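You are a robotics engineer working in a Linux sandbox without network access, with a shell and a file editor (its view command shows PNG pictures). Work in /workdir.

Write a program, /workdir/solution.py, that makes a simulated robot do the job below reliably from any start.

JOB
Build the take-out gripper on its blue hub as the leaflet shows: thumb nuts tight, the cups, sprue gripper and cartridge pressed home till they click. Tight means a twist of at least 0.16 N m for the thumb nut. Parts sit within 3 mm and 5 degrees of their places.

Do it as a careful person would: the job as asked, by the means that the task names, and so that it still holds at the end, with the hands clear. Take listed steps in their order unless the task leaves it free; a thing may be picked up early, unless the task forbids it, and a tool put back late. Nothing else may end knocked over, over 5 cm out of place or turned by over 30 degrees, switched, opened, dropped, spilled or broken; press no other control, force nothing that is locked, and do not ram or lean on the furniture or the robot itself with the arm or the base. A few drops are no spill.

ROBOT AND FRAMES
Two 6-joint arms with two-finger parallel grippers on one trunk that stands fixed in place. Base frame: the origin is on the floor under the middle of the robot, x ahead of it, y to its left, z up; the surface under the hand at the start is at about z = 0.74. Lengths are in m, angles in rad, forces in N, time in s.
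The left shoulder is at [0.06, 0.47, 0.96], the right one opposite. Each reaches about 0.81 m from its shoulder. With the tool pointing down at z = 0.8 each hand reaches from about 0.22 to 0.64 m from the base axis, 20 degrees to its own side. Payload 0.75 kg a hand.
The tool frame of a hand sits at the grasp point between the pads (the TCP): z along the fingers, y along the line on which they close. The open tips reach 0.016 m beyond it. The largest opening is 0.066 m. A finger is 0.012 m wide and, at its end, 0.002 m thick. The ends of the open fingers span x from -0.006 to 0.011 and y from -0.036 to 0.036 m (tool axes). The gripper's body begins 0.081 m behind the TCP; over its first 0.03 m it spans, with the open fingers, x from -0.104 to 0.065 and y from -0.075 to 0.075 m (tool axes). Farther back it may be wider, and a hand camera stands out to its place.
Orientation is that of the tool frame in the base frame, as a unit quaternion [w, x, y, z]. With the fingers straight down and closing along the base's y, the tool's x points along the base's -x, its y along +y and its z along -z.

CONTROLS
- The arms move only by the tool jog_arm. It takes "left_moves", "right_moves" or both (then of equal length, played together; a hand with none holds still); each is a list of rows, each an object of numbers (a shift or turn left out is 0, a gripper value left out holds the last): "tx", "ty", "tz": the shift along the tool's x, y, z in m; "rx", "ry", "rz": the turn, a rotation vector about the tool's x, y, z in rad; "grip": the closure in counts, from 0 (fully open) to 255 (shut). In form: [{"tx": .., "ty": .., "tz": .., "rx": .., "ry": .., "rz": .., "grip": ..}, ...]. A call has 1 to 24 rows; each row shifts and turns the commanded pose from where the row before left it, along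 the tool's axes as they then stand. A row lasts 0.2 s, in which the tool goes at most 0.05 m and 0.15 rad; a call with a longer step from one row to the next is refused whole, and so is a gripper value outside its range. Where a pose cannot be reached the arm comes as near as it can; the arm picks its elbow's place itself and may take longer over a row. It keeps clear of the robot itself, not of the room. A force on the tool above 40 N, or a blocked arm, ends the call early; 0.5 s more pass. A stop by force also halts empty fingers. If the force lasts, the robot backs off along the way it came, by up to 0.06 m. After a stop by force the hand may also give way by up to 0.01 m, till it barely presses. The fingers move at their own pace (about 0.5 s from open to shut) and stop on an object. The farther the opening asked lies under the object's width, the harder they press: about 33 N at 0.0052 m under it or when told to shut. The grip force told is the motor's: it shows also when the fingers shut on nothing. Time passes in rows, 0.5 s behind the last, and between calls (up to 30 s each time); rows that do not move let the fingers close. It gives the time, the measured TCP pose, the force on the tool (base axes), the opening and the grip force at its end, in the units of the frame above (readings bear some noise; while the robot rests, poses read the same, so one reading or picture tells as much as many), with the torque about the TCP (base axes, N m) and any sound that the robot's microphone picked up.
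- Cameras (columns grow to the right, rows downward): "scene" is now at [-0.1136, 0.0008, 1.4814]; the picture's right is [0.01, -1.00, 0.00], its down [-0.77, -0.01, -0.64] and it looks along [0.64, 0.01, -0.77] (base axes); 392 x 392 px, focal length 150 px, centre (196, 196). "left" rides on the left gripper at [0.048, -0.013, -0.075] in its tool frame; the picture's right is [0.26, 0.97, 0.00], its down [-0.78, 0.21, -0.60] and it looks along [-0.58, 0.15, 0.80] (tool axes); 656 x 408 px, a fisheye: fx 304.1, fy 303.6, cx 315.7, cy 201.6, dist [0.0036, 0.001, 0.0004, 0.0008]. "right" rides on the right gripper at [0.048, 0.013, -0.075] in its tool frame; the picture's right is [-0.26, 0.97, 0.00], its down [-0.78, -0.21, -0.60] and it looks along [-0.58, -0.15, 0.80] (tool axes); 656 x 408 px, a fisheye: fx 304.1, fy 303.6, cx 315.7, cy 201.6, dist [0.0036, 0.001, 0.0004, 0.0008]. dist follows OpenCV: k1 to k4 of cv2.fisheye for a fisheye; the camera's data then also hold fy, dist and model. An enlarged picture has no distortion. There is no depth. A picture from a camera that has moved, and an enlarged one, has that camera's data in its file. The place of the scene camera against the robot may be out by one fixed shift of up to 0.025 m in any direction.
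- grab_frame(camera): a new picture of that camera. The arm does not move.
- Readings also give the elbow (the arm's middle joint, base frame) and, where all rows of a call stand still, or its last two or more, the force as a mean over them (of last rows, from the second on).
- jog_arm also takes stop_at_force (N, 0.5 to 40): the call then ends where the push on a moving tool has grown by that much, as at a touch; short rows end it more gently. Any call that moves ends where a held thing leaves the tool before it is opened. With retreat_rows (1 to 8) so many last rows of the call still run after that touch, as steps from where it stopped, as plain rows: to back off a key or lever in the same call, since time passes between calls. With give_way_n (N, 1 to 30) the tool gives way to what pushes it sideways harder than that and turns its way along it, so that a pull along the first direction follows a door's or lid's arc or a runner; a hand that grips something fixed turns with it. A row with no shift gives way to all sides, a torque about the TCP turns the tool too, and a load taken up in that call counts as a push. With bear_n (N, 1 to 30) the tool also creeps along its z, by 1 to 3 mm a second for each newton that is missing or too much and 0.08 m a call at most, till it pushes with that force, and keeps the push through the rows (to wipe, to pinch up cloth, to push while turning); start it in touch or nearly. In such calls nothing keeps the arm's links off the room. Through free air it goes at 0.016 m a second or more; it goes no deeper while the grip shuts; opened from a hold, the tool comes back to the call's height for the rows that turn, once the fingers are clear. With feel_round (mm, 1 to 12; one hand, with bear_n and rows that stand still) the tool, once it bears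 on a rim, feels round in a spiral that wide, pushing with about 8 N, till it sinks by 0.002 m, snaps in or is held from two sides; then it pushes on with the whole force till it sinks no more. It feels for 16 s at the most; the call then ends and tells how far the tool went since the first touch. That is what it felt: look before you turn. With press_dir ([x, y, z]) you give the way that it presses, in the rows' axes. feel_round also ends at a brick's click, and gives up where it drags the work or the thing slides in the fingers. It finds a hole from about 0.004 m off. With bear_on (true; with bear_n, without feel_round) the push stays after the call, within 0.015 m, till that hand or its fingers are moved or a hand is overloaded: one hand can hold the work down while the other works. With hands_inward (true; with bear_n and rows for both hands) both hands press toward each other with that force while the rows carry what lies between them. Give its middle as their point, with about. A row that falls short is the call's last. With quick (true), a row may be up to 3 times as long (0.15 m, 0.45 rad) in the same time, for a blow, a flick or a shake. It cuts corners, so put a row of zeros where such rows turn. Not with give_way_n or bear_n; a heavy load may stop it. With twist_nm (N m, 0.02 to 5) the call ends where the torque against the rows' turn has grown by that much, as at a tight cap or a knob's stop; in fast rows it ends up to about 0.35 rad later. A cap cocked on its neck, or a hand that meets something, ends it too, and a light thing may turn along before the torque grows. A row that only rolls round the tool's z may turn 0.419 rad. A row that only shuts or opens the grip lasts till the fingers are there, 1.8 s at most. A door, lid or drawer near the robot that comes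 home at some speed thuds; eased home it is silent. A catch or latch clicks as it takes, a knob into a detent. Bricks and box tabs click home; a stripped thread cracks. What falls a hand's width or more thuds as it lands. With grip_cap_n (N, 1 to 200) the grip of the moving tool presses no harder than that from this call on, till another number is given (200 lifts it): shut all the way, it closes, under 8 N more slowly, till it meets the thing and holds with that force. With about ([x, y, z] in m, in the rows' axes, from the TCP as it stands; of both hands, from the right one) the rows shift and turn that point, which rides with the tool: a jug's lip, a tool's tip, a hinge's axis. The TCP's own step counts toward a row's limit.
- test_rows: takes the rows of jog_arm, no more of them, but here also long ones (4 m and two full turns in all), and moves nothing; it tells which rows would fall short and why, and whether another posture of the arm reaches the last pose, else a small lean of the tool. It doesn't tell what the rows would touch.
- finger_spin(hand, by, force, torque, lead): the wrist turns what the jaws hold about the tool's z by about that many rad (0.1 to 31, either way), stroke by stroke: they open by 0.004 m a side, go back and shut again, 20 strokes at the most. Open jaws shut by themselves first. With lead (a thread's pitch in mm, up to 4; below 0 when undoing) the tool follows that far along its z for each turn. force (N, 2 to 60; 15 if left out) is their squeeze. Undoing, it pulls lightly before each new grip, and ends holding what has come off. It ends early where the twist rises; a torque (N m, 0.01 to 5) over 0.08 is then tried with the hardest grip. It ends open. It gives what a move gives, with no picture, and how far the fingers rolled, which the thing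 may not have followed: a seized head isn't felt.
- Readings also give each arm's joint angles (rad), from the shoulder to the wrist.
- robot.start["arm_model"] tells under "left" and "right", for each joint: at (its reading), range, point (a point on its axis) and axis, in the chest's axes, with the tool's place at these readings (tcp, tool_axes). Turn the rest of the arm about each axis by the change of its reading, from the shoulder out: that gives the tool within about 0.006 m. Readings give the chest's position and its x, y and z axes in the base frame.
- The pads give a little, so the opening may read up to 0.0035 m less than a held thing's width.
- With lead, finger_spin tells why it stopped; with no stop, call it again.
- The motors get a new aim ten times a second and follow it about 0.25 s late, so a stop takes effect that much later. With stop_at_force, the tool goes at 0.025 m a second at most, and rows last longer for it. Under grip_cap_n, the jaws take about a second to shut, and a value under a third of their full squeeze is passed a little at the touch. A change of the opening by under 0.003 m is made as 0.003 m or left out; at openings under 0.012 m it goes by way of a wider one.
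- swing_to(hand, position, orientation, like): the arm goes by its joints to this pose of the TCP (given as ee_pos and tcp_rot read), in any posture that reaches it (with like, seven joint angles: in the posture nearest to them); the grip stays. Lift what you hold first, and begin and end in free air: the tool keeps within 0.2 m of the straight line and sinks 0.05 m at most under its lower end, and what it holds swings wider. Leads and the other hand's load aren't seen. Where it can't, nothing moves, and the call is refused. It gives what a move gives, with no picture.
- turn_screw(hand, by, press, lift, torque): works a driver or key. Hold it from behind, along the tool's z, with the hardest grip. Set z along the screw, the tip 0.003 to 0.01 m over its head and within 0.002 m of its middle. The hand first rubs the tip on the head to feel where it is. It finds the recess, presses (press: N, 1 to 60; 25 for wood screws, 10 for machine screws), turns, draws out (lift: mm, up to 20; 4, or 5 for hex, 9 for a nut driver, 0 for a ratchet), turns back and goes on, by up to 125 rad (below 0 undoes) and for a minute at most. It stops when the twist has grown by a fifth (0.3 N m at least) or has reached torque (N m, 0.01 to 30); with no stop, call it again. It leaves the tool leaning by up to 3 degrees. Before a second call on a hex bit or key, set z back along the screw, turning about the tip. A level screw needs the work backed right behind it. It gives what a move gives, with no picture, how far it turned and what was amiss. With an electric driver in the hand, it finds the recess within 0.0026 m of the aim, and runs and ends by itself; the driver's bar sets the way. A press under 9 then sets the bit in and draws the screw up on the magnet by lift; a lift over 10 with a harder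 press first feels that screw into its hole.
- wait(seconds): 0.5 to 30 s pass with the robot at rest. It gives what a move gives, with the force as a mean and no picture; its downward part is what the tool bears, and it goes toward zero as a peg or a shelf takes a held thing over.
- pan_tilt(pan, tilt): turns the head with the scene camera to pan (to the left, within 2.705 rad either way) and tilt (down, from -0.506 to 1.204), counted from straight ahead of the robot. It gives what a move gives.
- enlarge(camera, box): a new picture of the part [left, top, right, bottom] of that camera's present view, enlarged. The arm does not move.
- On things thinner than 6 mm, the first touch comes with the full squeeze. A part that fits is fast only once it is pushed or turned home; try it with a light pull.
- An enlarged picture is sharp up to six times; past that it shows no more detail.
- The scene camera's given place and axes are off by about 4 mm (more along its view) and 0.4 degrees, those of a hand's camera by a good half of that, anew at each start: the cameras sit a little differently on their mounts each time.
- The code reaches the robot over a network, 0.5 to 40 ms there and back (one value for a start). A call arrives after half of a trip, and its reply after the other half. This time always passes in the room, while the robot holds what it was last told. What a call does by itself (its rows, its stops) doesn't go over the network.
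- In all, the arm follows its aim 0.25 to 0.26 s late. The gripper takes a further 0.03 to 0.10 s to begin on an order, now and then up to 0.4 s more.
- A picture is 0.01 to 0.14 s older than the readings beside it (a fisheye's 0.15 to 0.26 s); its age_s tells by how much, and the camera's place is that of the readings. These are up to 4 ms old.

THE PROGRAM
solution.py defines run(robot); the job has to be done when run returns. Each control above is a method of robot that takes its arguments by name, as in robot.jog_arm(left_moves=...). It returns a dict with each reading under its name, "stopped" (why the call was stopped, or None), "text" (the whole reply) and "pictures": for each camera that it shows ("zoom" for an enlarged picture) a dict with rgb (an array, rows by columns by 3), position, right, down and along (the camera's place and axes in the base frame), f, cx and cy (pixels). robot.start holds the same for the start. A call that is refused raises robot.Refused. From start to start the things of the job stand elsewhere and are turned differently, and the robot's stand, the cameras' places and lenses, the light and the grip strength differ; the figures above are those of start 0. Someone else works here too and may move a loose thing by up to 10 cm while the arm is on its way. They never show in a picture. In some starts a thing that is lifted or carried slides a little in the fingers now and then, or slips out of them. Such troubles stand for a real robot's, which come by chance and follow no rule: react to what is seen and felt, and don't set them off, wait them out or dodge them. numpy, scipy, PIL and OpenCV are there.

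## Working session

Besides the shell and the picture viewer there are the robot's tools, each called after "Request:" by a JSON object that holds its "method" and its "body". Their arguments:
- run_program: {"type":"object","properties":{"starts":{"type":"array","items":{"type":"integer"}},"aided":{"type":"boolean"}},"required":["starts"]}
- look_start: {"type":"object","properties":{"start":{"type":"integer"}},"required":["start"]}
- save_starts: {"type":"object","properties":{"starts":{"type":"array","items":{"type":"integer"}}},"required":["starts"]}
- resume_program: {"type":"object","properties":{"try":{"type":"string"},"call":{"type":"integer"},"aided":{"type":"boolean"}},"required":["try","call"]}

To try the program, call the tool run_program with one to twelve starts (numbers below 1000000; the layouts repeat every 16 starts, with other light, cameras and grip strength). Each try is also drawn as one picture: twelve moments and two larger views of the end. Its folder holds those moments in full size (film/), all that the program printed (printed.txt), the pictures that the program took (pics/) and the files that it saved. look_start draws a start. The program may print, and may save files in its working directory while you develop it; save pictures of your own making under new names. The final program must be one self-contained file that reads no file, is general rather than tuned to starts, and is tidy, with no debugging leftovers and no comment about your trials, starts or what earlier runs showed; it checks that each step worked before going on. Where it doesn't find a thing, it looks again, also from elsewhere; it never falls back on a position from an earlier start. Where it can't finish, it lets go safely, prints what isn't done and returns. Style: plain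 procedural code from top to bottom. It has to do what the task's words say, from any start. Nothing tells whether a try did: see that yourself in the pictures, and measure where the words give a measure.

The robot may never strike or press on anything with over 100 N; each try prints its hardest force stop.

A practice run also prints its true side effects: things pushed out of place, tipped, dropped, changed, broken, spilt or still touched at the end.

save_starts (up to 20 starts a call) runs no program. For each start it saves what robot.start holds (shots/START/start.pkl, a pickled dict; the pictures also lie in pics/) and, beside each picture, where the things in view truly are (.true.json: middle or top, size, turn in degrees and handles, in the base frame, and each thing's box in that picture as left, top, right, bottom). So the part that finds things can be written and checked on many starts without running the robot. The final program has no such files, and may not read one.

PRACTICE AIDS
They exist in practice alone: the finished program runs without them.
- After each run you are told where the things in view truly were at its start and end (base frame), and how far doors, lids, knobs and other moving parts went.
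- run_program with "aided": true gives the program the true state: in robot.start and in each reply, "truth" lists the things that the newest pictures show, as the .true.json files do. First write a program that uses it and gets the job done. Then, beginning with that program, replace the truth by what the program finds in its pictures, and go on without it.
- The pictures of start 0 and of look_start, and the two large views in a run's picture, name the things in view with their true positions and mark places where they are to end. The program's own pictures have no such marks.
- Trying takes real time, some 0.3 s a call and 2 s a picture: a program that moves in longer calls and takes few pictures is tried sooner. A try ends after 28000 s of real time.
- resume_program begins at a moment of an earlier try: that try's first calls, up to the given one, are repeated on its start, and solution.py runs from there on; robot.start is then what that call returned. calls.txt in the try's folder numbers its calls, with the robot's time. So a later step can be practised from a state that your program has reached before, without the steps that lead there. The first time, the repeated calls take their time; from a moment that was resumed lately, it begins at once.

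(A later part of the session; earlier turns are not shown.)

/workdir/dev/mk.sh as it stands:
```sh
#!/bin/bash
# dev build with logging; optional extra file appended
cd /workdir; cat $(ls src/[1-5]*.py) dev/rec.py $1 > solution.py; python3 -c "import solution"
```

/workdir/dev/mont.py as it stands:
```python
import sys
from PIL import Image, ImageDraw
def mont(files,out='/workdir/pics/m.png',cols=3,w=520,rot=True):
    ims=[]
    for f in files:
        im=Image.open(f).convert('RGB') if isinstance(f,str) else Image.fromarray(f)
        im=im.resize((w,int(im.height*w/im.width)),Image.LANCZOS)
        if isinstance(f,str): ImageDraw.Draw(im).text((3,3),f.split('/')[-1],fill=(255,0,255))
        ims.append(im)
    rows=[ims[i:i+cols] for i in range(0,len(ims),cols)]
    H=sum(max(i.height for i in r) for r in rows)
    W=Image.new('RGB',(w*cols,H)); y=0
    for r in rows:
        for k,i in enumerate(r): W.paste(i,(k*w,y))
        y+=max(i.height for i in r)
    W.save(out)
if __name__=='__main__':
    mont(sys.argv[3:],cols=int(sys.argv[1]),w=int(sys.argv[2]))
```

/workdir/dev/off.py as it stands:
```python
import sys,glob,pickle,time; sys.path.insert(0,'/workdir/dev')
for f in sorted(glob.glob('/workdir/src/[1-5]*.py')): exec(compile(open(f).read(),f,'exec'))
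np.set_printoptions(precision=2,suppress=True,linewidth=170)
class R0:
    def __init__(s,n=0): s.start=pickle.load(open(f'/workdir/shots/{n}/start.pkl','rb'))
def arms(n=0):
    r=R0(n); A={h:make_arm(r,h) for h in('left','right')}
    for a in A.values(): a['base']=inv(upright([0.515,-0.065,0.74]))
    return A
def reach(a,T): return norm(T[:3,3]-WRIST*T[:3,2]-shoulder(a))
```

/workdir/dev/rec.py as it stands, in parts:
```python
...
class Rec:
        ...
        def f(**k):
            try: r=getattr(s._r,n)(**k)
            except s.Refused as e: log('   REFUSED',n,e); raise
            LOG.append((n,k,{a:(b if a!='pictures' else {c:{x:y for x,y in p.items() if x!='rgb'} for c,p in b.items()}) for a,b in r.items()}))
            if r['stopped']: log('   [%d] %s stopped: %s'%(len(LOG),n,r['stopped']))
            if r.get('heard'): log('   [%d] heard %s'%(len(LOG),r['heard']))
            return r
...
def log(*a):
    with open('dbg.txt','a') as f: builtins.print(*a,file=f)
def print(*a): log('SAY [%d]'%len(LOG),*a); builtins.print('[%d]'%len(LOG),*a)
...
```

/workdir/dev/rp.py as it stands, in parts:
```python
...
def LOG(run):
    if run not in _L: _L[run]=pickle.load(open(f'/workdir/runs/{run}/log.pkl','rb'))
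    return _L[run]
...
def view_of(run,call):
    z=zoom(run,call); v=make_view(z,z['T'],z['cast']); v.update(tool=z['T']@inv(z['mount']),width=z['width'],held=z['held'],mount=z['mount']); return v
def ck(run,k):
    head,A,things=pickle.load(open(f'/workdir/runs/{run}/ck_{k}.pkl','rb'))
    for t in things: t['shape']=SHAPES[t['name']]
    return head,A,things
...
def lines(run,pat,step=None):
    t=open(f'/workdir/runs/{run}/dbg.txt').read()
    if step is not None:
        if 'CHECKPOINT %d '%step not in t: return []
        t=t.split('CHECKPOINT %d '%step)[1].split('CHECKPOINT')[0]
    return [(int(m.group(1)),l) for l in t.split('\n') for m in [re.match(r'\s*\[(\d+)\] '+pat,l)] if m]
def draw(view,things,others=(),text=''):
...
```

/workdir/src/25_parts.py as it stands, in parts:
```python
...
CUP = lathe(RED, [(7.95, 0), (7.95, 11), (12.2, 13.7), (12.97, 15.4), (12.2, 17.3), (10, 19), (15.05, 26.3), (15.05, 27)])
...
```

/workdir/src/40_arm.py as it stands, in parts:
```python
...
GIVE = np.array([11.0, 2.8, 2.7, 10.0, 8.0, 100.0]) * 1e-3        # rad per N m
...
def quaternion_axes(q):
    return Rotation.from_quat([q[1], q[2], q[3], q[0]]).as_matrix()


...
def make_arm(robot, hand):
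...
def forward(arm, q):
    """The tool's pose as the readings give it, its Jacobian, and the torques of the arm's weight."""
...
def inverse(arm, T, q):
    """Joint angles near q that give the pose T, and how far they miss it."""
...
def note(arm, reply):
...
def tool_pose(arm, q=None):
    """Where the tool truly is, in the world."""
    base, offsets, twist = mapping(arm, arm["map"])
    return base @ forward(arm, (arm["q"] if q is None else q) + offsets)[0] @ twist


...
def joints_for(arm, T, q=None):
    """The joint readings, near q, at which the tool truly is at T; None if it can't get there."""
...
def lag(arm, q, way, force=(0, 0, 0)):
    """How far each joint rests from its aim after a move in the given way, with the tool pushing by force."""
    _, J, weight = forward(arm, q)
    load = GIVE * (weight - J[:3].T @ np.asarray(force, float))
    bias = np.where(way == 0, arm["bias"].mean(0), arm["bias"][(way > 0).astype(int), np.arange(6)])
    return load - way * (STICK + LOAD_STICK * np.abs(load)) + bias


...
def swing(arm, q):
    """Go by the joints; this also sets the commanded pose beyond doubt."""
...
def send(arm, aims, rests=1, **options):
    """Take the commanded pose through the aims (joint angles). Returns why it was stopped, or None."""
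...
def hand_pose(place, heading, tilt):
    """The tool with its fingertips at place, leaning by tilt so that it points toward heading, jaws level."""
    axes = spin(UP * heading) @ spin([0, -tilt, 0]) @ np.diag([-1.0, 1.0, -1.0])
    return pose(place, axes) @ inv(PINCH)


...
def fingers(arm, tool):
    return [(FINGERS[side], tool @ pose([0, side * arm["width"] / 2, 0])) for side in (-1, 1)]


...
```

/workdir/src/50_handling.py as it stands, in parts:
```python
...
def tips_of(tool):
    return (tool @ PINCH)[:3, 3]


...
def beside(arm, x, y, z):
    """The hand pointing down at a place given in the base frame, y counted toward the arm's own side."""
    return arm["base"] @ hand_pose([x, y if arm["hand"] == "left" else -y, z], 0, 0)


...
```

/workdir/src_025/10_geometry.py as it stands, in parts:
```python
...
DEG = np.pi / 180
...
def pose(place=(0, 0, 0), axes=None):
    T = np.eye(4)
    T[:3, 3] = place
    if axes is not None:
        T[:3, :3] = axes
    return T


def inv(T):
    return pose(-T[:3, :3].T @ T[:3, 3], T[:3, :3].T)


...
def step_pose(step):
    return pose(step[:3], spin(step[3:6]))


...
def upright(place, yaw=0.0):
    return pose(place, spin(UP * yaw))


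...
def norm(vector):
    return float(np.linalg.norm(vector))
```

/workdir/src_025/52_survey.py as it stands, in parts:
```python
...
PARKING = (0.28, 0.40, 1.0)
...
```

```bash
cd /workdir && grep -E "grip suction|^closed|^lifted|^plan suction" runs/027_start32/dbg.txt | sed -n '/plan suction/,$p' | cut -c1-175 | sed 's/np.float64//g' | head -22; python3 - <<'E'
exec(open('/workdir/dev/rp.py').read())
ims=[]
for run,steps in (('027_start32',(4,5,6,7)),('027_start7',(4,5))):
  for st in steps:
    c=lines(run,'grip suction',st)[0][0]; v=view_of(run,c); ims.append(draw(v,[(CUP,v['held'][1])],fingers({'width':v['width']},v['tool']),'%s %d w%.1f'%(run[4:],c,v['width']*1000)))
mont(ims,cols=3,w=440)
E
```

```text
plan suction cup [((8.4), True), ((8.5), True), ((8.3), True), ((8.3), True)] right m5.5 c7.2 y0 t27 h60>40 start [ 0.06 -0.14] goal [0
closed 0.0281 24.0 [-0.19 -0.59 -0.12] [-3.42 -1.27  1.36]
lifted 0.0281 33.1 [ 1.9  1.2 -1.2]
  [715] grip suction cup 0.92 [ 0.39 -0.29 -0.8   0.   -0.   -0.  ]
  [718] grip suction cup 0.86 [ 1.16  0.53  1.54 -0.    0.    0.  ]
  [721] grip suction cup 0.84 [-0.39 -0.18 -0.44 -0.   -0.    0.  ]
plan suction cup [((10.1), True), ((10.1), True), ((10.1), True)] right m7.1 c7.9 y0 t12 h30>40 start [-0.   -0.15] goal [ 0.04 -0.04  0.12]
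closed 0.0237 3.7 [0.41 0.22 0.31] [2.29 0.94 0.28]
lifted 0.0233 4.1 [-0.9 -0.5 -2.7]
  [767] grip suction cup 0.39 [-1.17 -0.59 -0.08  0.    0.   -0.  ]
  [770] grip suction cup 0.38 [-0.94 -0.68  0.96 -0.    0.    0.  ]
  [773] grip suction cup 0.47 [-0.04 -0.74 -0.26  0.    0.   -0.  ]
plan suction cup [((10.1), True), ((10.1), True)] right m7.1 c7.9 y0 t12 h20>50 start [ 0.07 -0.21] goal [-0.04  0.04  0.12]
closed 0.0237 4.4 [-0.15  0.63 -0.66] [-0.08 -0.48  2.37]
lifted 0.0233 3.8 [-0.1 -0.3 -2.7]
  [822] grip suction cup 0.54 [-0.14  2.11 -1.62  3.   -5.92 -0.62]
  [826] grip suction cup 0.51 [ 0.33  0.11  0.19  0.    0.   -0.  ]
  [829] grip suction cup 0.50 [-0.58 -0.23  0.09  0.    0.   -0.  ]
plan suction cup [((10.9), True)] right m7.9 c7.9 y0 t0 h20>40 start [-0.   -0.21] goal [-0.04 -0.04  0.12]
closed 0.0237 4.6 [-0.71 -0.91  0.14] [0.23 0.66 3.52]
lifted 0.0226 4.9 [-1.2  0.3 -2.3]
  [894] grip suction cup 0.56 [ 0.95  2.23 -2.02  5.62 -4.52 -0.19]
```

View /workdir/pics/m.png

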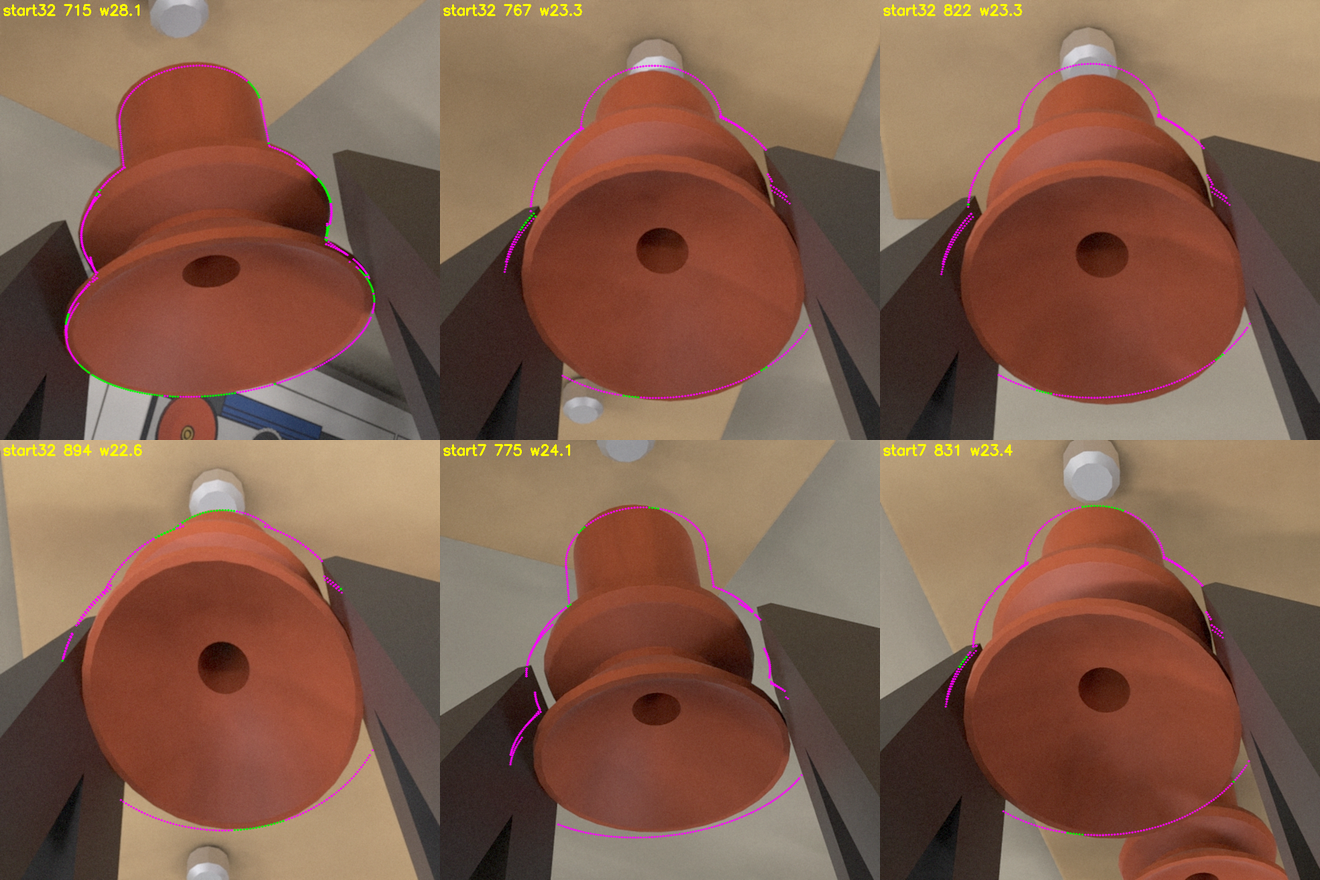

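```bash
cd /workdir && cat > dev/t44.py <<'E'
exec(open('/workdir/dev/rp.py').read())
np.set_printoptions(precision=1,suppress=True,linewidth=200)
run,step,k=sys.argv[1],int(sys.argv[2]),int(sys.argv[3])
head,A,things=ck(run,step); a=A['right']; L=LOG(run)
c=lines(run,'grip ',step)[k][0]
# replay the commanded pose from the last swing
i=max(j for j in range(c) if L[j][0]=='swing_to' and L[j][1]['hand']=='right')
aim=pose(L[i][1]['position'],quaternion_axes(L[i][1]['orientation'])); note(a,L[i][2]); q0=None
for j in range(i+1,c+int(sys.argv[4])):
    n,kw,r=L[j]; aims=[]
    if n=='swing_to' and kw['hand']=='right': aim=pose(kw['position'],quaternion_axes(kw['orientation']))
    for row in kw.get('right_moves',[]):
        aim=aim@step_pose(np.array([row.get(x,0) for x in('tx','ty','tz','rx','ry','rz')])); aims.append(aim)
    if 'right_ee_pos' in r: note(a,r)
    if j>=c-3 and 'right_ee_pos' in r:
        if q0 is None: q0=a['q'].copy()
        Q=[inverse(a,T,a['q'])[0] for T in (aims[:1]+aims[-1:])]
        print(j+1,n[:4],len(aims),'q',(a['q']-q0)*1000,*['aim-q %s'%((q-a['q'])*1000) for q in Q],'z%.1f'%(tips_of(tool_pose(a))[2]*1000))
print('load',GIVE*forward(a,a['q'])[2]*1000,'bias',a['bias']*1000)
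E
python3 dev/t44.py 027_start33 8 2 12; sed -n '/CHECKPOINT 8/,$p' runs/027_start33/dbg.txt | grep -E "steer|hover|grip" | head -14 | cut -c1-100
```

```text
945 jog_ 3 q [0. 0. 0. 0. 0. 0.] aim-q [  4.1 -13.5 -25.7   2.   -5.    5.1] aim-q [  4.8  -6.8 -34.   -6.1   6.5   7.3] z131.8
946 wait 0 q [ 1.6  0.1 -0.  -1.   0.   0.8] z131.8
948 jog_ 4 q [ -0.7  -3.8  25.   -0.2 -28.8   1.3] aim-q [ -3.2 -22.9 -38.3  -4.5  16.8   3.8] aim-q [  1.3 -22.7 -38.4  -4.5  19.    3.7] z126.7
949 jog_ 4 q [  0.5  -6.8  41.    0.4 -38.2   1.5] aim-q [ -5.2 -23.2 -30.2  -4.3  12.8   3.7] aim-q [ -0.4 -23.5 -29.7  -4.4  16.    3.9] z123.5
950 jog_ 4 q [  1.1 -11.   60.1  -0.8 -52.2   3.4] aim-q [ -7.5 -21.9 -33.3  -2.5  21.9   2.2] aim-q [ -2.3 -22.3 -32.5  -2.4  21.9   2.2] z120.3
951 jog_ 4 q [  1.5 -14.4  75.3  -1.6 -65.7   5.4] aim-q [-10.1 -22.5 -29.9  -2.9  21.7   2. ] aim-q [ -3.5 -23.1 -28.7  -2.9  21.5   2.1] z117.7
952 jog_ 4 q [  1.6 -23.   92.6  -2.6 -78.2   6.2] aim-q [-12.5 -17.4 -31.6  -2.7  23.5   3.3] aim-q [ -4.6 -17.2 -31.9  -2.7  23.3   3.2] z117.6
953 jog_ 4 q [  1.2 -26.4  96.    0.  -75.2   5.7] aim-q [-14.2 -22.4 -18.1  -6.4  11.9   4.6] aim-q [ -5.1 -22.8 -17.4  -6.3   9.    4.6] z118.4
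954 jog_ 4 q [  1.7 -33.1 112.2  -0.1 -89.3   7.7] aim-q [-18.  -19.5 -30.3  -3.5  17.9   2. ] aim-q [ -7.9 -19.8 -29.3  -3.5  19.1   2.1] z117.6
955 jog_ 4 q [  0.9 -36.5 114.5   3.7 -88.8   7.1] aim-q [-19.3 -22.8 -16.2  -7.5   4.9   4.8] aim-q [ -8.3 -22.4 -16.9  -7.5   6.9   4.7] z118.7
956 jog_ 4 q [ -3.  -36.8 117.2  11.3 -95.5   6.8] aim-q [-17.2 -25.6 -16.7 -11.3   6.6   4.3] aim-q [ -6.  -25.6 -16.8 -11.3   9.8   4.4] z118.1
957 jog_ 4 q [ -3.2 -37.3 118.8  11.4 -96.6   7.8] aim-q [-20.4 -25.6 -15.5  -3.7   6.    3. ] aim-q [ -9.2 -25.7 -15.4  -3.8   8.9   3.2] z117.8
958 jog_ 3 q [ -3.5 -37.2 118.8  12.4 -96.7   7.5] aim-q [ -4.6 -24.9 -11.8  -4.    9.7   4.3] aim-q [ -4.6 -24.9 -11.8  -4.    9.7   4.3] z117.7
959 jog_ 5 q [ -4.7 -38.3 115.8  14.6 -82.6   6.2] aim-q [ -3.7 -39.8 -24.8  -5.5   6.6  -4.5] aim-q [ -3.7 -43.6 -47.3  -4.7  32.6  -8.3] z118.9
load [ 0.  25.8 10.   0.9  0.8  0. ] bias [[-0.4 -0.9  8.3  3.5 -0.8  0.4]
 [-3.  -0.2  5.5 -0.8 -1.8 -8.4]]
plan sprue gripper [(np.float64(6.9), True)] right m3.9 c3.5 y0 t12 h18>-0 start [-0.17 -0.12] goal 
  [932] locate sprue gripper 0.93 [ 0.01  0.69 -0.44  0.    0.   -0.09]
  [935] locate sprue gripper 0.91 [-0.19 -0.27 -0.05  0.    0.   -0.09]
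  [941] grip sprue gripper 0.92 [-0.47  0.1  -0.1   0.37 -0.13 -0.24]
  [944] grip sprue gripper 0.87 [ 1.28  0.12  3.26 -1.06 -0.06 -0.37]
  [947] grip sprue gripper 0.84 [ 0.77  0.57 -0.06  0.1  -0.38 -0.14]
       steer [-1.63 -2.14] [-1.04 -2.21 -0.99 -0.32]
       steer [-0.49  0.32] [ -0.83  -2.21 -12.    -0.32]
       steer [-1.49 -0.2 ] [  0.57  -2.21 -12.    -7.88]
       steer [-1.67 -0.2 ] [  3.06  -2.21 -12.    -7.88]
       steer [-1.76  0.32] [  5.54  -2.21 -12.    -7.88]
       steer [-1.68  0.17] [  7.98  -2.21 -12.   -12.  ]
       steer [-2.15 -1.12] [  9.91  -2.21 -12.   -10.45]
       steer [-2.59 -0.73] [ 12.    -2.21 -12.   -10.45]
```

```bash
cd /workdir && cat > dev/t45.py <<'E'
exec(open('/workdir/dev/rp.py').read())
import matplotlib; matplotlib.use('Agg'); import matplotlib.pyplot as plt
E
python3 -c "import matplotlib" 2>&1 | tail -1; cat > dev/t45.py <<'E'
exec(open('/workdir/dev/rp.py').read())
np.set_printoptions(precision=0,suppress=True,linewidth=200)
for run in sys.argv[1:]:
    head,A,things=ck(run,0); a=A['right']; L=LOG(run); aim=None; since=0; R=[]
    for j,(n,kw,r) in enumerate(L):
        last=None
        if n=='swing_to' and kw['hand']=='right': aim=pose(kw['position'],quaternion_axes(kw['orientation'])); since=0
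        moved=False
        for row in kw.get('right_moves',[]):
            st=np.array([row.get(x,0) for x in('tx','ty','tz','rx','ry','rz')])
            if np.abs(st).max()>0: last=aim; moved=True
            aim=aim@step_pose(st)
        if 'right_ee_pos' in r: note(a,r)
        if moved and not r['stopped']:
            since+=1
            # at the parking pose only: the same posture each time
            if len(kw['right_moves'])>3 and norm(np.array(r['right_ee_pos'])-[0.28,-0.40,1.014])<0.03:
                T=forward(a,a['q'])[0]
                R.append('%d/%d:%s'%(j,since,(aim[:3,3]-T[:3,3])*1000))
    print(run,' '.join(R))
E
python3 dev/t45.py 026_start4 026_start13 027_start33 027_start14
```

```text
ModuleNotFoundError: No module named 'matplotlib'
026_start4 50/11:[-0. -2.  5.] 107/29:[-1.  0.  4.] 160/2:[-1. -1.  5.] 187/14:[-0. -2.  5.] 407/4:[ 0. -2.  3.] 580/4:[ 1. -1.  5.] 615/22:[ 0. -1.  4.] 642/34:[-0. -1.  5.] 673/50:[ 0. -2.  5.] 703/65:[ 0. -1.  5.] 749/94:[ 2. -1.  4.] 782/112:[ 1. -2.  5.]
026_start13 54/11:[-0. -1.  5.] 119/28:[-1. -2.  5.] 178/41:[ 0. -2.  4.] 367/4:[-1. -2.  4.] 543/4:[ 0. -1.  4.] 580/24:[-0. -1.  4.] 616/43:[-1. -2.  4.] 650/59:[-0. -2.  4.] 683/74:[-0. -1.  4.] 684/75:[ 0. -2.  4.] 717/91:[-0. -1.  4.] 752/108:[-1. -1.  4.]
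027_start33 66/11:[-0. -3.  5.] 114/35:[ 0. -0.  4.] 197/59:[-1. -4.  4.] 478/5:[ 0. -1.  4.] 683/5:[ 0. -1.  2.] 739/36:[ 3. -0.  2.] 787/59:[-0.  0.  4.] 831/77:[-0. -1.  5.] 917/134:[ 1. -0.  3.] 918/135:[ 1. -0.  3.] 965/4:[-1. -2.  5.] 989/16:[ 0. -0.  2.] 1007/18:[-1. -3.  3.] 1015/20:[ 0. -1.  4.] 1034/22:[-1. -2.  2.] 1042/24:[-0. -1.  4.] 1060/26:[ 0. -0.  4.] 1068/28:[-0. -2.  4.] 1086/30:[-1. -1.  5.] 1094/32:[1. 0. 3.] 1113/34:[-0. -1.  4.] 1121/36:[ 0. -2.  3.] 1139/38:[ 0. -2.  3.] 1147/40:[ 1. -2.  3.] 1166/42:[-0. -0.  4.] 1174/44:[ 1. -0.  4.] 1193/46:[ 0. -4.  4.] 1201/48:[-1. -1.  3.] 1219/50:[ 0. -0.  4.] 1227/52:[ 0. -0.  4.] 1245/54:[ 0. -2.  4.] 1253/56:[ 1. -0.  3.]
027_start14 62/11:[-0. -2.  3.] 167/37:[-1. -2.  4.] 241/60:[ 0. -1.  3.] 426/7:[-0. -1.  4.] 617/5:[-0. -2.  3.] 661/26:[ 0. -1.  3.] 729/68:[-1. -2.  3.] 778/92:[ 0. -2.  3.] 848/137:[-0.  1.  1.] 849/138:[1. 0. 1.] 951/204:[0. 1. 0.] 967/206:[1. 0. 1.] 975/208:[1. 0. 0.] 991/210:[-0.  0.  1.] 999/212:[0. 1. 1.] 1015/214:[0. 1. 1.] 1023/216:[1. 0. 1.] 1039/218:[1. 0. 1.] 1047/220:[-0.  0.  1.] 1063/222:[0. 1. 1.] 1071/224:[1. 1. 1.] 1087/226:[ 1.  0. -0.] 1095/228:[0. 1. 0.] 1111/230:[1. 0. 1.] 1119/232:[1. 1. 1.] 1135/234:[1. 0. 1.] 1143/236:[1. 1. 0.] 1159/238:[0. 0. 1.] 1167/240:[ 0. -0.  1.] 1183/242:[0. 1. 1.] 1191/244:[0. 1. 1.]
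```

```bash
cd /workdir && cat > dev/t45.py <<'E'
exec(open('/workdir/dev/rp.py').read())
np.set_printoptions(precision=0,suppress=True,linewidth=200)
def series(run):
    head,A,things=ck(run,0); a=A['right']; L=LOG(run); aim=None; R=[]
    for j,(n,kw,r) in enumerate(L):
        if n=='swing_to' and kw['hand']=='right': aim=pose(kw['position'],quaternion_axes(kw['orientation'])); R.append((j+1,'SW',None,None,None))
        for row in kw.get('right_moves',[]):
            aim=aim@step_pose(np.array([row.get(x,0) for x in('tx','ty','tz','rx','ry','rz')]))
        if 'right_ee_pos' in r: note(a,r)
        if 'right_moves' in kw and not r['stopped']:
            q=inverse(a,aim,a['q'])[0]
            R.append((j+1,'g' if 'grip' in kw['right_moves'][0] else str(len(kw['right_moves'])),a['q'].copy(),(q-a['q'])*1000,r['text']))
    return R
if __name__=='__main__':
  R=series(sys.argv[1]); lo,hi=int(sys.argv[2]),int(sys.argv[3])
  print(' '.join('%d:%s'%(j,k) if q is None else '%d/%s(e%.2f %.0f,%.0f,%.0f)'%(j,k,q[2],d[1],d[2],d[4]) for j,k,q,d,t in R if lo<=j<=hi))
  print([t for j,k,q,d,t in R if j==hi][0][:1500])
E
python3 dev/t45.py 027_start33 680 950
```

```text
680/24(e1.18 -36,-3,-5) 683/24(e2.05 -12,-7,3) 684/8(e2.13 -8,1,-2) 694/g(e2.13 -8,-1,-5) 695/24(e1.63 -3,-19,-7) 696/6(e1.51 -7,-11,-7) 699/10(e1.38 -11,-3,-7) 702/4(e1.38 -12,0,-5) 703/2(e1.39 -33,-11,2) 704/2(e1.39 -9,-15,-1) 705/2(e1.39 -10,-15,-0) 706/g(e1.38 -10,-14,-1) 707/4(e1.38 -39,-13,3) 710/19(e0.61 -25,-12,0) 713/5(e0.45 3,-46,13) 716/4(e0.46 -23,-17,3) 717/4(e0.47 -19,-21,-2) 718/4(e0.46 -24,-6,-12) 719/4(e0.44 -27,14,-16) 720/4(e0.39 -35,31,-30) 721/4(e0.42 -23,-38,16) 722/4(e0.44 -24,-28,10) 723/4(e0.44 -24,-13,-0) 724/3(e0.43 -17,1,-8) 725/g(e0.45 -7,-20,7) 726/3(e0.46 -20,14,-23) 727/3(e0.43 -24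,46,-40) 728/3(e0.48 11,-2,2) 729/3(e0.49 16,-1,8) 730/3(e0.49 17,10,7) 731/3(e0.48 17,24,5) 732/3(e0.49 26,18,9) 733/2(e0.45 -43,28,-32) 734/g(e0.42 -47,55,-42) 735/4(e0.61 -38,-4,-8) 736/6(e0.60 -47,15,-16) 739/24(e1.91 -17,-3,1) 740/13(e2.14 3,-9,-2) 750/g(e2.14 3,-10,-4) 751/24(e1.46 -7,-21,-1) 752/5(e1.35 -12,-9,-6) 755/9(e1.30 -8,-4,-6) 758/5(e1.30 -11,1,-11) 759/2(e1.30 -32,-1,-4) 760/2(e1.31 -21,-5,-2) 761/2(e1.31 -21,-16,-0) 763/4(e1.30 -39,-18,-1) 766/16(e0.65 -14,-30,5) 769/4(e0.66 -1,-31,10) 772/4(e0.66 -20,-16,-0) 773/3(e0.69 3,-39,18) 774/g(e0.68 -1,-30,9) 775/3(e0.70 -6,-9,4) 776/3(e0.71 1,-9,10) 777/3(e0.70 8,-3,11) 778/3(e0.70 14,5,9) 779/3(e0.70 20,13,9) 780/3(e0.71 31,7,22) 781/2(e0.72 -17,-21,6) 782/g(e0.74 -15,-39,19) 783/4(e0.71 -22,-61,24) 784/8(e0.92 -35,-18,4) 787/24(e1.98 -25,7,-3) 788/9(e2.12 -14,-3,0) 798/g(e2.12 -11,-5,-0) 799/24(e1.67 -9,-11,2) 800/1(e1.67 -9,-11,2) 803/9(e1.62 -13,2,-10) 806/5(e1.63 -12,1,-10) 807/2(e1.63 -29,0,-6) 808/2(e1.64 -29,-3,-1) 809/g(e1.64 -29,-3,-4) 810/4(e1.63 -32,-23,3) 813/21(e0.65 -9,-28,2) 816/5(e0.41 -13,-19,-2) 819/4(e0.45 -17,-54,24) 820/3(e0.50 5,-63,36) 821/g(e0.49 3,-57,32) 822/3(e0.46 11,-40,18) 823/3(e0.46 25,-46,24) 824/3(e0.46 28,-34,18) 825/2(e0.50 2,-68,39) 826/g(e0.52 2,-84,54) 827/4(e0.62 -38,-12,-1) 828/10(e0.94 -31,-19,4) 831/24(e1.99 -24,1,-1) 832/10(e2.12 -17,-3,2) 842/g(e2.12 -12,-6,2) 843/24(e1.43 -12,-17,-1) 844/4(e1.39 -7,-11,7) 847/9(e1.37 -10,1,-6) 850/5(e1.39 -7,-7,-3) 851/2(e1.39 -8,-17,4) 852/2(e1.39 -8,-17,11) 853/g(e1.38 -11,-12,-4) 854/4(e1.37 -41,-14,-1) 857/16(e1.21 -10,-13,3) 860/3(e1.20 -11,-20,-5) 863/4(e1.19 -20,-19,-3) 864/4(e1.19 -21,-12,1) 865/4(e1.18 -20,-17,-3) 866/4(e1.18 -20,-18,-2) 867/3(e1.18 -7,-16,3) 868/3(e1.18 -2,-17,1) 869/3(e1.18 3,-17,-0) 870/3(e1.18 8,-16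,1) 871/2(e1.16 -37,-17,-2) 872/2(e1.20 -39,1,-11) 875/4(e1.20 -20,-19,-0) 876/4(e1.20 -20,-19,2) 877/4(e1.20 -20,-19,3) 878/4(e1.20 -21,-18,9) 879/4(e1.20 -20,-19,-1) 880/4(e1.20 -20,-19,4) 881/4(e1.20 -20,-18,-4) 882/4(e1.20 -20,-19,-4) 883/4(e1.20 -20,-19,4) 884/4(e1.19 -20,-17,3) 885/3(e1.20 -3,-20,10) 886/3(e1.20 -2,-17,2) 887/3(e1.20 3,-16,2) 888/2(e1.17 -36,-14,-5) 889/3(e1.20 -40,-3,-0) 892/4(e1.20 -19,-20,-1) 893/4(e1.20 -21,-16,-2) 894/4(e1.19 -20,-12,-2) 895/4(e1.19 -20,-18,1) 896/4(e1.19 -20,-19,3) 897/4(e1.18 -21,-17,-4) 898/4(e1.18 -21,-17,0) 899/4(e1.18 -20,-19,3) 900/4(e1.18 -20,-19,4) 901/4(e1.18 -21,-15,-0) 902/3(e1.18 -8,-18,4) 903/3(e1.18 -4,-17,2) 904/g(e1.18 -10,-15,-1) 905/3(e1.22 -3,-6,-0) 906/3(e1.22 -0,-4,1) 907/3(e1.22 5,2,2) 908/3(e1.23 17,3,10) 909/3(e1.23 26,9,10) 910/3(e1.23 35,15,11) 911/3(e1.23 43,21,12) 912/3(e1.23 -21,-18,-0) 913/g(e1.23 -21,-18,2) 914/4(e1.17 -40,-18,0) 915/7(e1.36 -36,-4,-7) 918/24(e2.09 -10,-1,-5) 919/5(e2.13 -7,-5,-1) 929/g(e2.13 -8,-5,-3) 930/24(e2.02 -7,-7,-2) 933/5(e2.01 -7,-12,7) 936/4(e2.01 -4,-3,-7) 937/2(e2.02 -4,-7,-2) 938/g(e2.02 -3,-8,2) 939/4(e2.01 -24,-23,3) 942/24(e0.60 -20,-8,-4) 945/3(e0.60 -7,-34,6) 948/4(e0.63 -23,-38,19) 949/4(e0.64 -23,-30,16) 950/4(e0.66 -22,-33,22)
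clock: 1420.8
left_ee_pos: [0.2822, 0.3945, 1.014]
left_tcp_rot: [-0.024, 0.015, 1.0, -0.006]
left_force: [0.3, -0.2, 0.4]
left_ft_torque: [0.01, -0.04, 0.03]
left_gripper_width: 0.0306
left_finger_force: 0.0
left_joint angles: [0.309, -0.37, 0.0, 2.1, 0.024, 1.454, 0.274]
left_elbow: [0.0101, 0.486, 1.261]
right_ee_pos: [0.5136, -0.0695, 0.8743]
right_tcp_rot: [0.091, 0.02, 0.996, 0.001]
right_force: [5.5, 4.9, -1.6]
right_ft_torque: [0.2, -0.1, 0.12]
right_gripper_width: 0.0192
right_finger_force: 33.2
right_joint angles: [0.766, 0.956, 0.0, 0.66, -0.129, 1.398, 0.82]
right_elbow: [0.262, -0.276, 1.0841]
right joints allow a turn about the tool's z of: [2.094, -3.84]
chest position: [-0.0, 0.0002, 0.9599]
chest axes: [[1.0, 0.0, -0.0001], [0.0, 1.0, 0.0], [0.0001, 0.0, 1.0]]
head pan, tilt: [0.002, 0.848]
```

```bash
cd /workdir && cat > dev/x2.py <<'E'

def _run(robot):
    A={h:make_arm(robot,h) for h in('left','right')}; a=A['right']
    for b in A.values(): b['base']=inv(upright([0.515,-0.065,0.74])); swing(b,joints_for(b,beside(b,*PARKING),b['q']))
    q0=joints_for(a,hand_pose([0,0,0.16],20*DEG,15*DEG)); q0[1]+=(q0[2]-0.48)*0.5; q0[4]+=(q0[2]-0.48)*0.5; q0[2]=0.48
    aimq=q0-lag(a,q0,np.zeros(6)); P=forward(a,aimq)[0]
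    J=forward(a,aimq)[1]; rad=(P[:3,3]-0.2*P[:3,2]-a['points'][1]); rad/=norm(rad); gain=np.linalg.solve(J,np.r_[rad,0,0,0]); log('q0',q0,'mrad per mm',gain)
    x,y,z,w=Rotation.from_matrix(P[:3,:3]).as_quat().tolist()
    def sw(): note(a,robot.swing_to(hand='right',position=P[:3,3].tolist(),orientation=[w,x,y,z],like=np.insert(aimq,2,0.0).tolist())); a['aim']=P.copy()
    def series(name,f,n):
        R=[]
        for k in range(n): f(); R.append((a['q']-aimq)*1000)
        R=np.array(R); log(name.ljust(8),'wrist',np.round(R[:,4]).astype(int).tolist(),'\n         elbow',np.round(R[:,2]).astype(int).tolist(),'\n         j0',np.round(R[:,0]).astype(int).tolist())
    side=np.array([0.004,0,0,0,0,0]); home=a['q'].copy()
    series('swing',sw,12)
    series('wait',lambda:note(a,robot.wait(seconds=0.5)),4)
    series('zero',lambda:note(a,robot.jog_arm(right_moves=[{'tz':0.0}]*2)),16)
    series('small',lambda:note(a,robot.jog_arm(right_moves=[{'ty':0.001},{'ty':-0.001},{'tz':0.0}])),30)
    series('swing',sw,4)
    series('sent',lambda:send(a,[aimq+side,aimq-side,aimq],rests=1),30)
    series('swing',sw,4)
    series('far',lambda:(send(a,[home]),send(a,[aimq],rests=3)),16)
    series('zero',lambda:note(a,robot.jog_arm(right_moves=[{'tz':0.0}]*2)),8)
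    series('swing',sw,6)
E
dev/mk.sh dev/x2.py
```

```text
(no output)
```

Request:
{"method": "run_program", "body": {"starts": [33,14], "aided": true}}

```text
start 33: the program ran to its end; ended at 219 s after 148 calls; force stops 0; side effects: none; picture: runs/028_start33/film.png
truly, at the start (base frame, m): cup rail middle [0.408, 0.115, 0.771], turned -93.0 degrees; cup rail middle [0.574, 0.17, 0.771], turned -60.0 degrees; thumb nut middle [0.459, 0.183, 0.747], turned -91.0 degrees; suction cup middle [0.498, -0.185, 0.763], turned -86.0 degrees; suction cup middle [0.503, -0.249, 0.763], turned -86.0 degrees; thumb nut middle [0.486, 0.082, 0.747], turned -71.0 degrees; suction cup middle [0.562, -0.18, 0.763], turned -86.0 degrees; suction cup middle [0.567, -0.244, 0.763], turned -86.0 degrees; sprue gripper middle [0.345, -0.186, 0.78], turned -72.0 degrees; vacuum cartridge middle [0.365, -0.251, 0.771], turned -72.0 degrees; parts block middle [0.355, -0.219, 0.749], turned -72.0 degrees; peg board middle [0.532, -0.215, 0.748], turned -86.0 degrees
truly, at the end (base frame, m): cup rail middle [0.408, 0.115, 0.771], turned -93.0 degrees; cup rail middle [0.574, 0.17, 0.771], turned -60.0 degrees; thumb nut middle [0.459, 0.183, 0.747], turned -91.0 degrees; suction cup middle [0.498, -0.185, 0.763], turned -86.0 degrees; suction cup middle [0.503, -0.249, 0.763], turned -86.0 degrees; thumb nut middle [0.486, 0.082, 0.747], turned -71.0 degrees; suction cup middle [0.562, -0.18, 0.763], turned -86.0 degrees; suction cup middle [0.567, -0.244, 0.763], turned -86.0 degrees; sprue gripper middle [0.345, -0.186, 0.78], turned -72.0 degrees; vacuum cartridge middle [0.365, -0.251, 0.771], turned -72.0 degrees; peg board middle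 [0.532, -0.215, 0.748], turned -86.0 degrees; gripper leaflet middle [0.772, -0.017, 0.873], turned -90.0 degrees; parts block middle [0.355, -0.219, 0.749], turned -72.0 degrees; filter middle [0.485, 0.565, 0.771], turned -90.0 degrees; scrap tray middle [0.525, 0.44, 0.755], turned -90.0 degrees; filter block middle [0.485, 0.565, 0.749], turned -90.0 degrees

start 14: the program ran to its end; ended at 221 s after 148 calls; force stops 0; side effects: none; picture: runs/028_start14/film.png
truly, at the start (base frame, m): cup rail middle [0.498, 0.121, 0.771], turned -90.0 degrees; cup rail middle [0.587, 0.087, 0.771], turned -95.0 degrees; thumb nut middle [0.559, 0.195, 0.747], turned -65.0 degrees; suction cup middle [0.515, -0.299, 0.763], turned -73.0 degrees; suction cup middle [0.534, -0.36, 0.763], turned -73.0 degrees; thumb nut middle [0.342, -0.007, 0.747], turned -112.0 degrees; suction cup middle [0.577, -0.28, 0.763], turned -73.0 degrees; suction cup middle [0.595, -0.341, 0.763], turned -73.0 degrees; sprue gripper middle [0.432, -0.208, 0.78], turned -101.0 degrees; vacuum cartridge middle [0.419, -0.275, 0.771], turned -101.0 degrees; parts block middle [0.425, -0.241, 0.749], turned -101.0 degrees; peg board middle [0.555, -0.32, 0.748], turned -73.0 degrees; gripper leaflet middle [0.757, 0.052, 0.873], turned -93.0 degrees
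truly, at the end (base frame, m): cup rail middle [0.498, 0.121, 0.771], turned -90.0 degrees; cup rail middle [0.587, 0.087, 0.771], turned -95.0 degrees; thumb nut middle [0.559, 0.195, 0.747], turned -65.0 degrees; suction cup middle [0.515, -0.299, 0.763], turned -73.0 degrees; suction cup middle [0.534, -0.36, 0.763], turned -73.0 degrees; thumb nut middle [0.342, -0.007, 0.747], turned -112.0 degrees; suction cup middle [0.577, -0.28, 0.763], turned -73.0 degrees; suction cup middle [0.595, -0.341, 0.763], turned -73.0 degrees; sprue gripper middle [0.432, -0.208, 0.78], turned -101.0 degrees; vacuum cartridge middle [0.419, -0.275, 0.771], turned -101.0 degrees; gripper leaflet middle [0.757, 0.052, 0.873], turned -93.0 degrees; parts block middle [0.425, -0.241, 0.749], turned -101.0 degrees; peg board middle [0.555, -0.32, 0.748], turned -73.0 degrees; filter middle [0.485, 0.565, 0.771], turned -90.0 degrees; scrap tray middle [0.525, 0.44, 0.755], turned -90.0 degrees; filter block middle [0.485, 0.565, 0.749], turned -90.0 degrees
```

```bash
cd /workdir && cat runs/028_start*/dbg.txt
```

```text
q0 [ 0.76  0.98  0.48 -0.11  1.44  0.43] mrad per mm [  0.    11.97 -24.18   0.17  12.14  -1.34]
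swing    wrist [0, 2, 2, 2, 2, 2, 2, 2, 2, 2, 2, 2] 
         elbow [20, 14, 14, 13, 13, 13, 12, 12, 12, 11, 11, 11] 
         j0 [-4, -3, -3, -3, -3, -3, -3, -3, -3, -3, -3, -3]
wait     wrist [2, 2, 3, 3] 
         elbow [10, 10, 9, 8] 
         j0 [-3, -3, -3, -2]
zero     wrist [3, 2, 2, 2, 2, 3, 3, 3, 3, 3, 3, 3, 3, 3, 3, 3] 
         elbow [8, 8, 8, 8, 8, 7, 7, 7, 7, 7, 7, 7, 7, 7, 7, 7] 
         j0 [-2, -2, -2, -2, -2, -2, -2, -2, -2, -2, -1, -1, -1, -1, -1, -1]
small    wrist [8, 8, 7, 8, -1, 3, 5, 5, 13, 8, 8, 8, 8, 8, 8, 8, 8, 7, 7, 8, 6, 5, 5, 4, 4, 12, 12, 11, 1, 7] 
         elbow [4, 4, 4, 2, 12, 14, 0, 1, -7, -5, -5, -5, -5, -5, -5, -3, -3, -3, -3, -3, -1, 4, 2, 3, 3, -1, -1, -2, 7, 6] 
         j0 [-1, -1, -1, -1, -1, -1, -1, -1, -1, -1, -1, -1, -1, -1, -1, -1, 0, 0, 0, 0, 0, 0, 0, 0, 0, -1, -1, 0, 0, 0]
swing    wrist [6, 6, 6, 6] 
         elbow [5, 5, 6, 6] 
         j0 [0, 0, 0, 0]
sent     wrist [7, 7, 1, 2, 0, 0, 4, 4, 2, 1, 3, 10, 3, 2, 8, 9, 5, 3, 3, 3, 1, 2, 3, 2, 15, 14, 18, 15, 12, 11] 
         elbow [1, 4, 6, 12, 10, 10, 9, 9, 9, 7, 11, 0, 6, 5, 4, 1, 6, 6, 9, 6, 8, 13, 6, 7, -6, -10, -14, -12, -7, -2] 
         j0 [0, 0, 0, -1, 0, 0, 0, 0, 0, 0, 0, 0, 0, 0, 0, 0, 0, 0, 0, 0, 0, 0, 0, 0, 0, 0, 0, 0, 0, -1]
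swing    wrist [11, 11, 11, 11] 
         elbow [-2, -2, -2, -2] 
         j0 [-1, -1, -1, -1]
far      wrist [-3, 15, 2, 2, -9, 14, 3, -16, -2, 1, -6, -1, 9, 16, -7, 8] 
         elbow [26, -12, 12, 6, 29, -18, 12, 47, 30, 17, 27, 23, 1, -9, 30, 7] 
         j0 [-1, -5, 2, -2, -3, -3, -3, -4, -1, -3, -2, -1, -1, 0, 0, -1]
zero     wrist [8, 8, 7, 8, 7, 7, 7, 7] 
         elbow [7, 6, 6, 6, 5, 5, 5, 5] 
         j0 [-1, -1, -1, -1, -1, -1, -1, -1]
swing    wrist [10, 10, 10, 9, 10, 9] 
         elbow [0, 0, -1, -1, -1, -2] 
         j0 [-1, -1, -1, 0, 0, 0]
END 148 real 96 cpu 1
q0 [ 0.76  0.98  0.48 -0.11  1.44  0.43] mrad per mm [  0.    11.98 -24.19   0.17  12.14  -1.33]
swing    wrist [2, 2, 2, 2, 2, 2, 2, 2, 2, 3, 3, 3] 
         elbow [19, 17, 17, 17, 16, 16, 16, 16, 16, 14, 14, 14] 
         j0 [-2, -2, -2, -2, -2, -2, -2, -2, -2, -2, -2, -2]
wait     wrist [3, 2, 3, 3] 
         elbow [13, 13, 13, 13] 
         j0 [-2, -1, -1, -1]
zero     wrist [3, 3, 3, 3, 3, 3, 3, 3, 3, 3, 3, 3, 3, 3, 3, 3] 
         elbow [13, 13, 12, 12, 12, 11, 11, 11, 11, 11, 11, 11, 11, 10, 10, 10] 
         j0 [-1, -1, -1, -1, -1, -1, -1, -1, -1, -1, -1, -1, -1, -1, -1, -1]
small    wrist [3, 6, 12, 11, 5, 10, 17, 17, 5, 8, 6, 0, -2, 1, 4, 7, 13, 5, 7, -1, 9, 0, 2, 10, 10, 10, 10, 7, 14, 12] 
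         elbow [10, 6, -1, -1, 2, 0, -12, -13, 3, -3, 1, 11, 16, 14, 8, 6, -2, 5, 0, 12, 3, 12, 8, 0, 0, -1, -2, -1, -10, -6] 
         j0 [-1, -1, -1, -1, -1, -1, -1, -1, -1, -1, -1, -1, -1, -1, -1, 0, -1, 0, 0, 0, 0, 0, 0, 0, 0, 0, 0, 0, 0, 0]
swing    wrist [10, 10, 10, 10] 
         elbow [-6, -6, -5, -5] 
         j0 [0, 0, 0, 0]
sent     wrist [17, 8, 13, 16, 7, 14, 8, 10, 18, 17, 4, -3, 9, 4, 13, 8, 10, 10, 6, 7, 6, -1, 1, -1, 1, 2, 9, 29, 14, 21] 
         elbow [-18, -7, -9, -13, 3, -7, -5, -4, -18, -18, 5, 20, 3, 3, -3, -2, -2, -2, 1, 2, 3, 13, 12, 12, 17, 15, 1, -38, -16, -23] 
         j0 [0, 0, 0, 0, 0, 0, 0, 0, 0, 0, 0, 0, 0, 0, 0, 0, 0, 0, 0, 0, 0, 0, 0, 0, 0, 0, 0, -1, 0, 0]
swing    wrist [15, 15, 14, 14] 
         elbow [-18, -18, -16, -16] 
         j0 [0, 0, 0, 0]
far      wrist [-8, 17, -20, 28, 7, -9, 34, 44, 25, 48, -15, 29, 17, 7, 10, 29] 
         elbow [38, -3, 65, -37, 1, 34, -48, -79, -32, -69, 45, -23, -10, -2, 3, -44] 
         j0 [-2, -3, 3, 3, -3, -5, -4, 2, -2, -10, -6, -2, -3, -5, -2, 2]
zero     wrist [29, 29, 29, 29, 29, 30, 30, 29] 
         elbow [-44, -44, -45, -46, -46, -47, -47, -47] 
         j0 [2, 2, 2, 2, 2, 2, 3, 3]
swing    wrist [8, 7, 7, 7, 7, 7] 
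         elbow [-5, -4, -3, -3, -2, -2] 
         j0 [3, 3, 3, 3, 3, 3]
END 148 real 98 cpu 1
```

```bash
cd /workdir
for s in 5 10; do echo "== $s"; grep -B22 "fingers missed the thumb nut on" runs/027_start$s/dbg.txt | grep -vE " free |steer" | cut -c1-130 | tail -9; done; echo == 12; grep -B6 -m2 "cannot reach" runs/027_start12/dbg.txt | sed 's/np.float64//g' | cut -c1-220; for s in 6 11; do echo == $s; grep -B3 -m1 "cannot reach" runs/027_start$s/dbg.txt | cut -c1-130; done; echo == 34; grep -B8 -m1 "not where" runs/027_start34/dbg.txt | sed 's/np.float64//g' | cut -c1-200
```

```text
== 5
  [254] grip thumb nut 0.96 [ 0.47  0.06  0.7  -0.   -0.    0.  ]
  [257] grip thumb nut 0.97 [-0.22 -0.04 -0.26 -0.   -0.    0.  ]
  hover [0.74 0.4  4.19] [ 0.06 -0.05 -0.12]
     sunk [-0.72 -0.03 -2.34] [-1.68 -0.99  0.43]
     sunk [-0.46 -0.04 -5.76] [-3.65 -2.41 -0.19]
  tried thumb nut [0. 0. 0.] landed [-0.46 -0.04 -5.76] True
strokes 18.0 65.0 10.0
  stroke 0 [43.48  0.72 99.28] h 10.1 [1.2 0.1 6.4] [-0.06  0.09  0.02] 0.0223 28.9 0.00
SAY [273] Trying again: the fingers missed the thumb nut on its stud.
== 10
  [558] grip thumb nut 0.74 [ 1.38  0.32 -1.84 -5.2   9.23 -0.26]
  [561] grip thumb nut 0.75 [-1.14 -0.38  1.08  1.48 -5.68 -0.12]
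  hover [1.86 1.45 7.15] [ 5.04 -3.16 -0.39]
     sunk [-0.95 -1.12 -3.49] [-2.17 -2.1   0.04]
  tried thumb nut [0. 0. 0.] landed [-0.95 -1.12 -3.49] True
   [574] heard thud
   [575] heard thud, thud
strokes 0.0 135.0 45.0
SAY [579] Trying again: the fingers missed the thumb nut on its stud.
== 12
  [557] grip thumb nut 0.89 [ 0.22 -0.    0.17 -0.   -0.    0.  ]
down [-0.07  0.63 -0.71  0.19  0.1  -0.03] [-0.6  0.1  6.1]
  [572] survey 13
plan thumb nut [((10.5), True)] right m7.5 c7.3 y0 t0 h60>50 start [-0.16  0.11] goal [-0.04  0.    0.09]
  [577] locate thumb nut 0.79 [-0.03  0.87  1.07  0.    0.   -0.  ]
  [580] locate thumb nut 0.76 [ 0.09  0.2  -0.79  0.    0.   -0.  ]
SAY [580] Trying again: the right hand cannot reach its next pose.
  [591] survey 13
plan thumb nut [((10.5), True)] right m7.5 c7.3 y0 t0 h60>50 start [-0.16  0.11] goal [-0.04  0.    0.09]
  [596] locate thumb nut 0.83 [ 0.16  0.95  0.73  0.    0.   -0.  ]
  [599] locate thumb nut 0.78 [ 0.14  0.27 -0.54  0.    0.   -0.  ]
SAY [599] Trying again: the right hand cannot reach its next pose.
== 6
AGAIN
     free 0.88 [-0.63  0.31  2.41 -1.   -5.23  0.05]
  [1004] grip sprue gripper 0.88 [-0.63  0.31  2.41 -1.   -5.23  0.05]
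SAY [1004] Trying again: the right hand cannot reach its next pose.
== 11
AGAIN
     free 0.83 [-0.85  0.19  0.67 -0.67 -7.92  0.42]
  [1017] grip sprue gripper 0.83 [-0.85  0.19  0.67 -0.67 -7.92  0.42]
SAY [1017] Trying again: the right hand cannot reach its next pose.
== 34
  [548] grip thumb nut 0.90 [-0.9   0.21  0.3  -0.   -0.   -0.  ]
     free 0.92 [ 0.26 -0.09 -0.14 -0.14  1.87  0.  ]
  [552] grip thumb nut 0.83 [ 0.26  0.04  0.04  0.    0.   -0.  ]
down [ 1.63  0.76 -0.07 -0.08 -0.37 -0.21] [-3.3  3.2  5.3]
  [567] survey 13
plan thumb nut [((10.5), True)] right m7.5 c7.3 y0 t0 h60>50 start [-0.18  0.07] goal [-0.04  0.    0.09]
  [572] locate thumb nut 0.82 [-0.12 -0.62 -0.13  0.    0.   -0.  ]
  [575] locate thumb nut 0.00 [0. 0. 0. 0. 0. 0.]
SAY [575] Trying again: the thumb nut is not where it was.
```

```bash
cd /workdir && python3 - <<'E'
from PIL import Image
im=Image.open('runs/027_start34/film.png'); print(im.size)
import glob
f=sorted(glob.glob('runs/027_start34/pics/*_scene.png'))[-1]; print(f)
Image.open(f).resize((784,784),Image.LANCZOS).save('pics/m.png')
E
```

```text
(1280, 1000)
runs/027_start34/pics/814_scene.png
```

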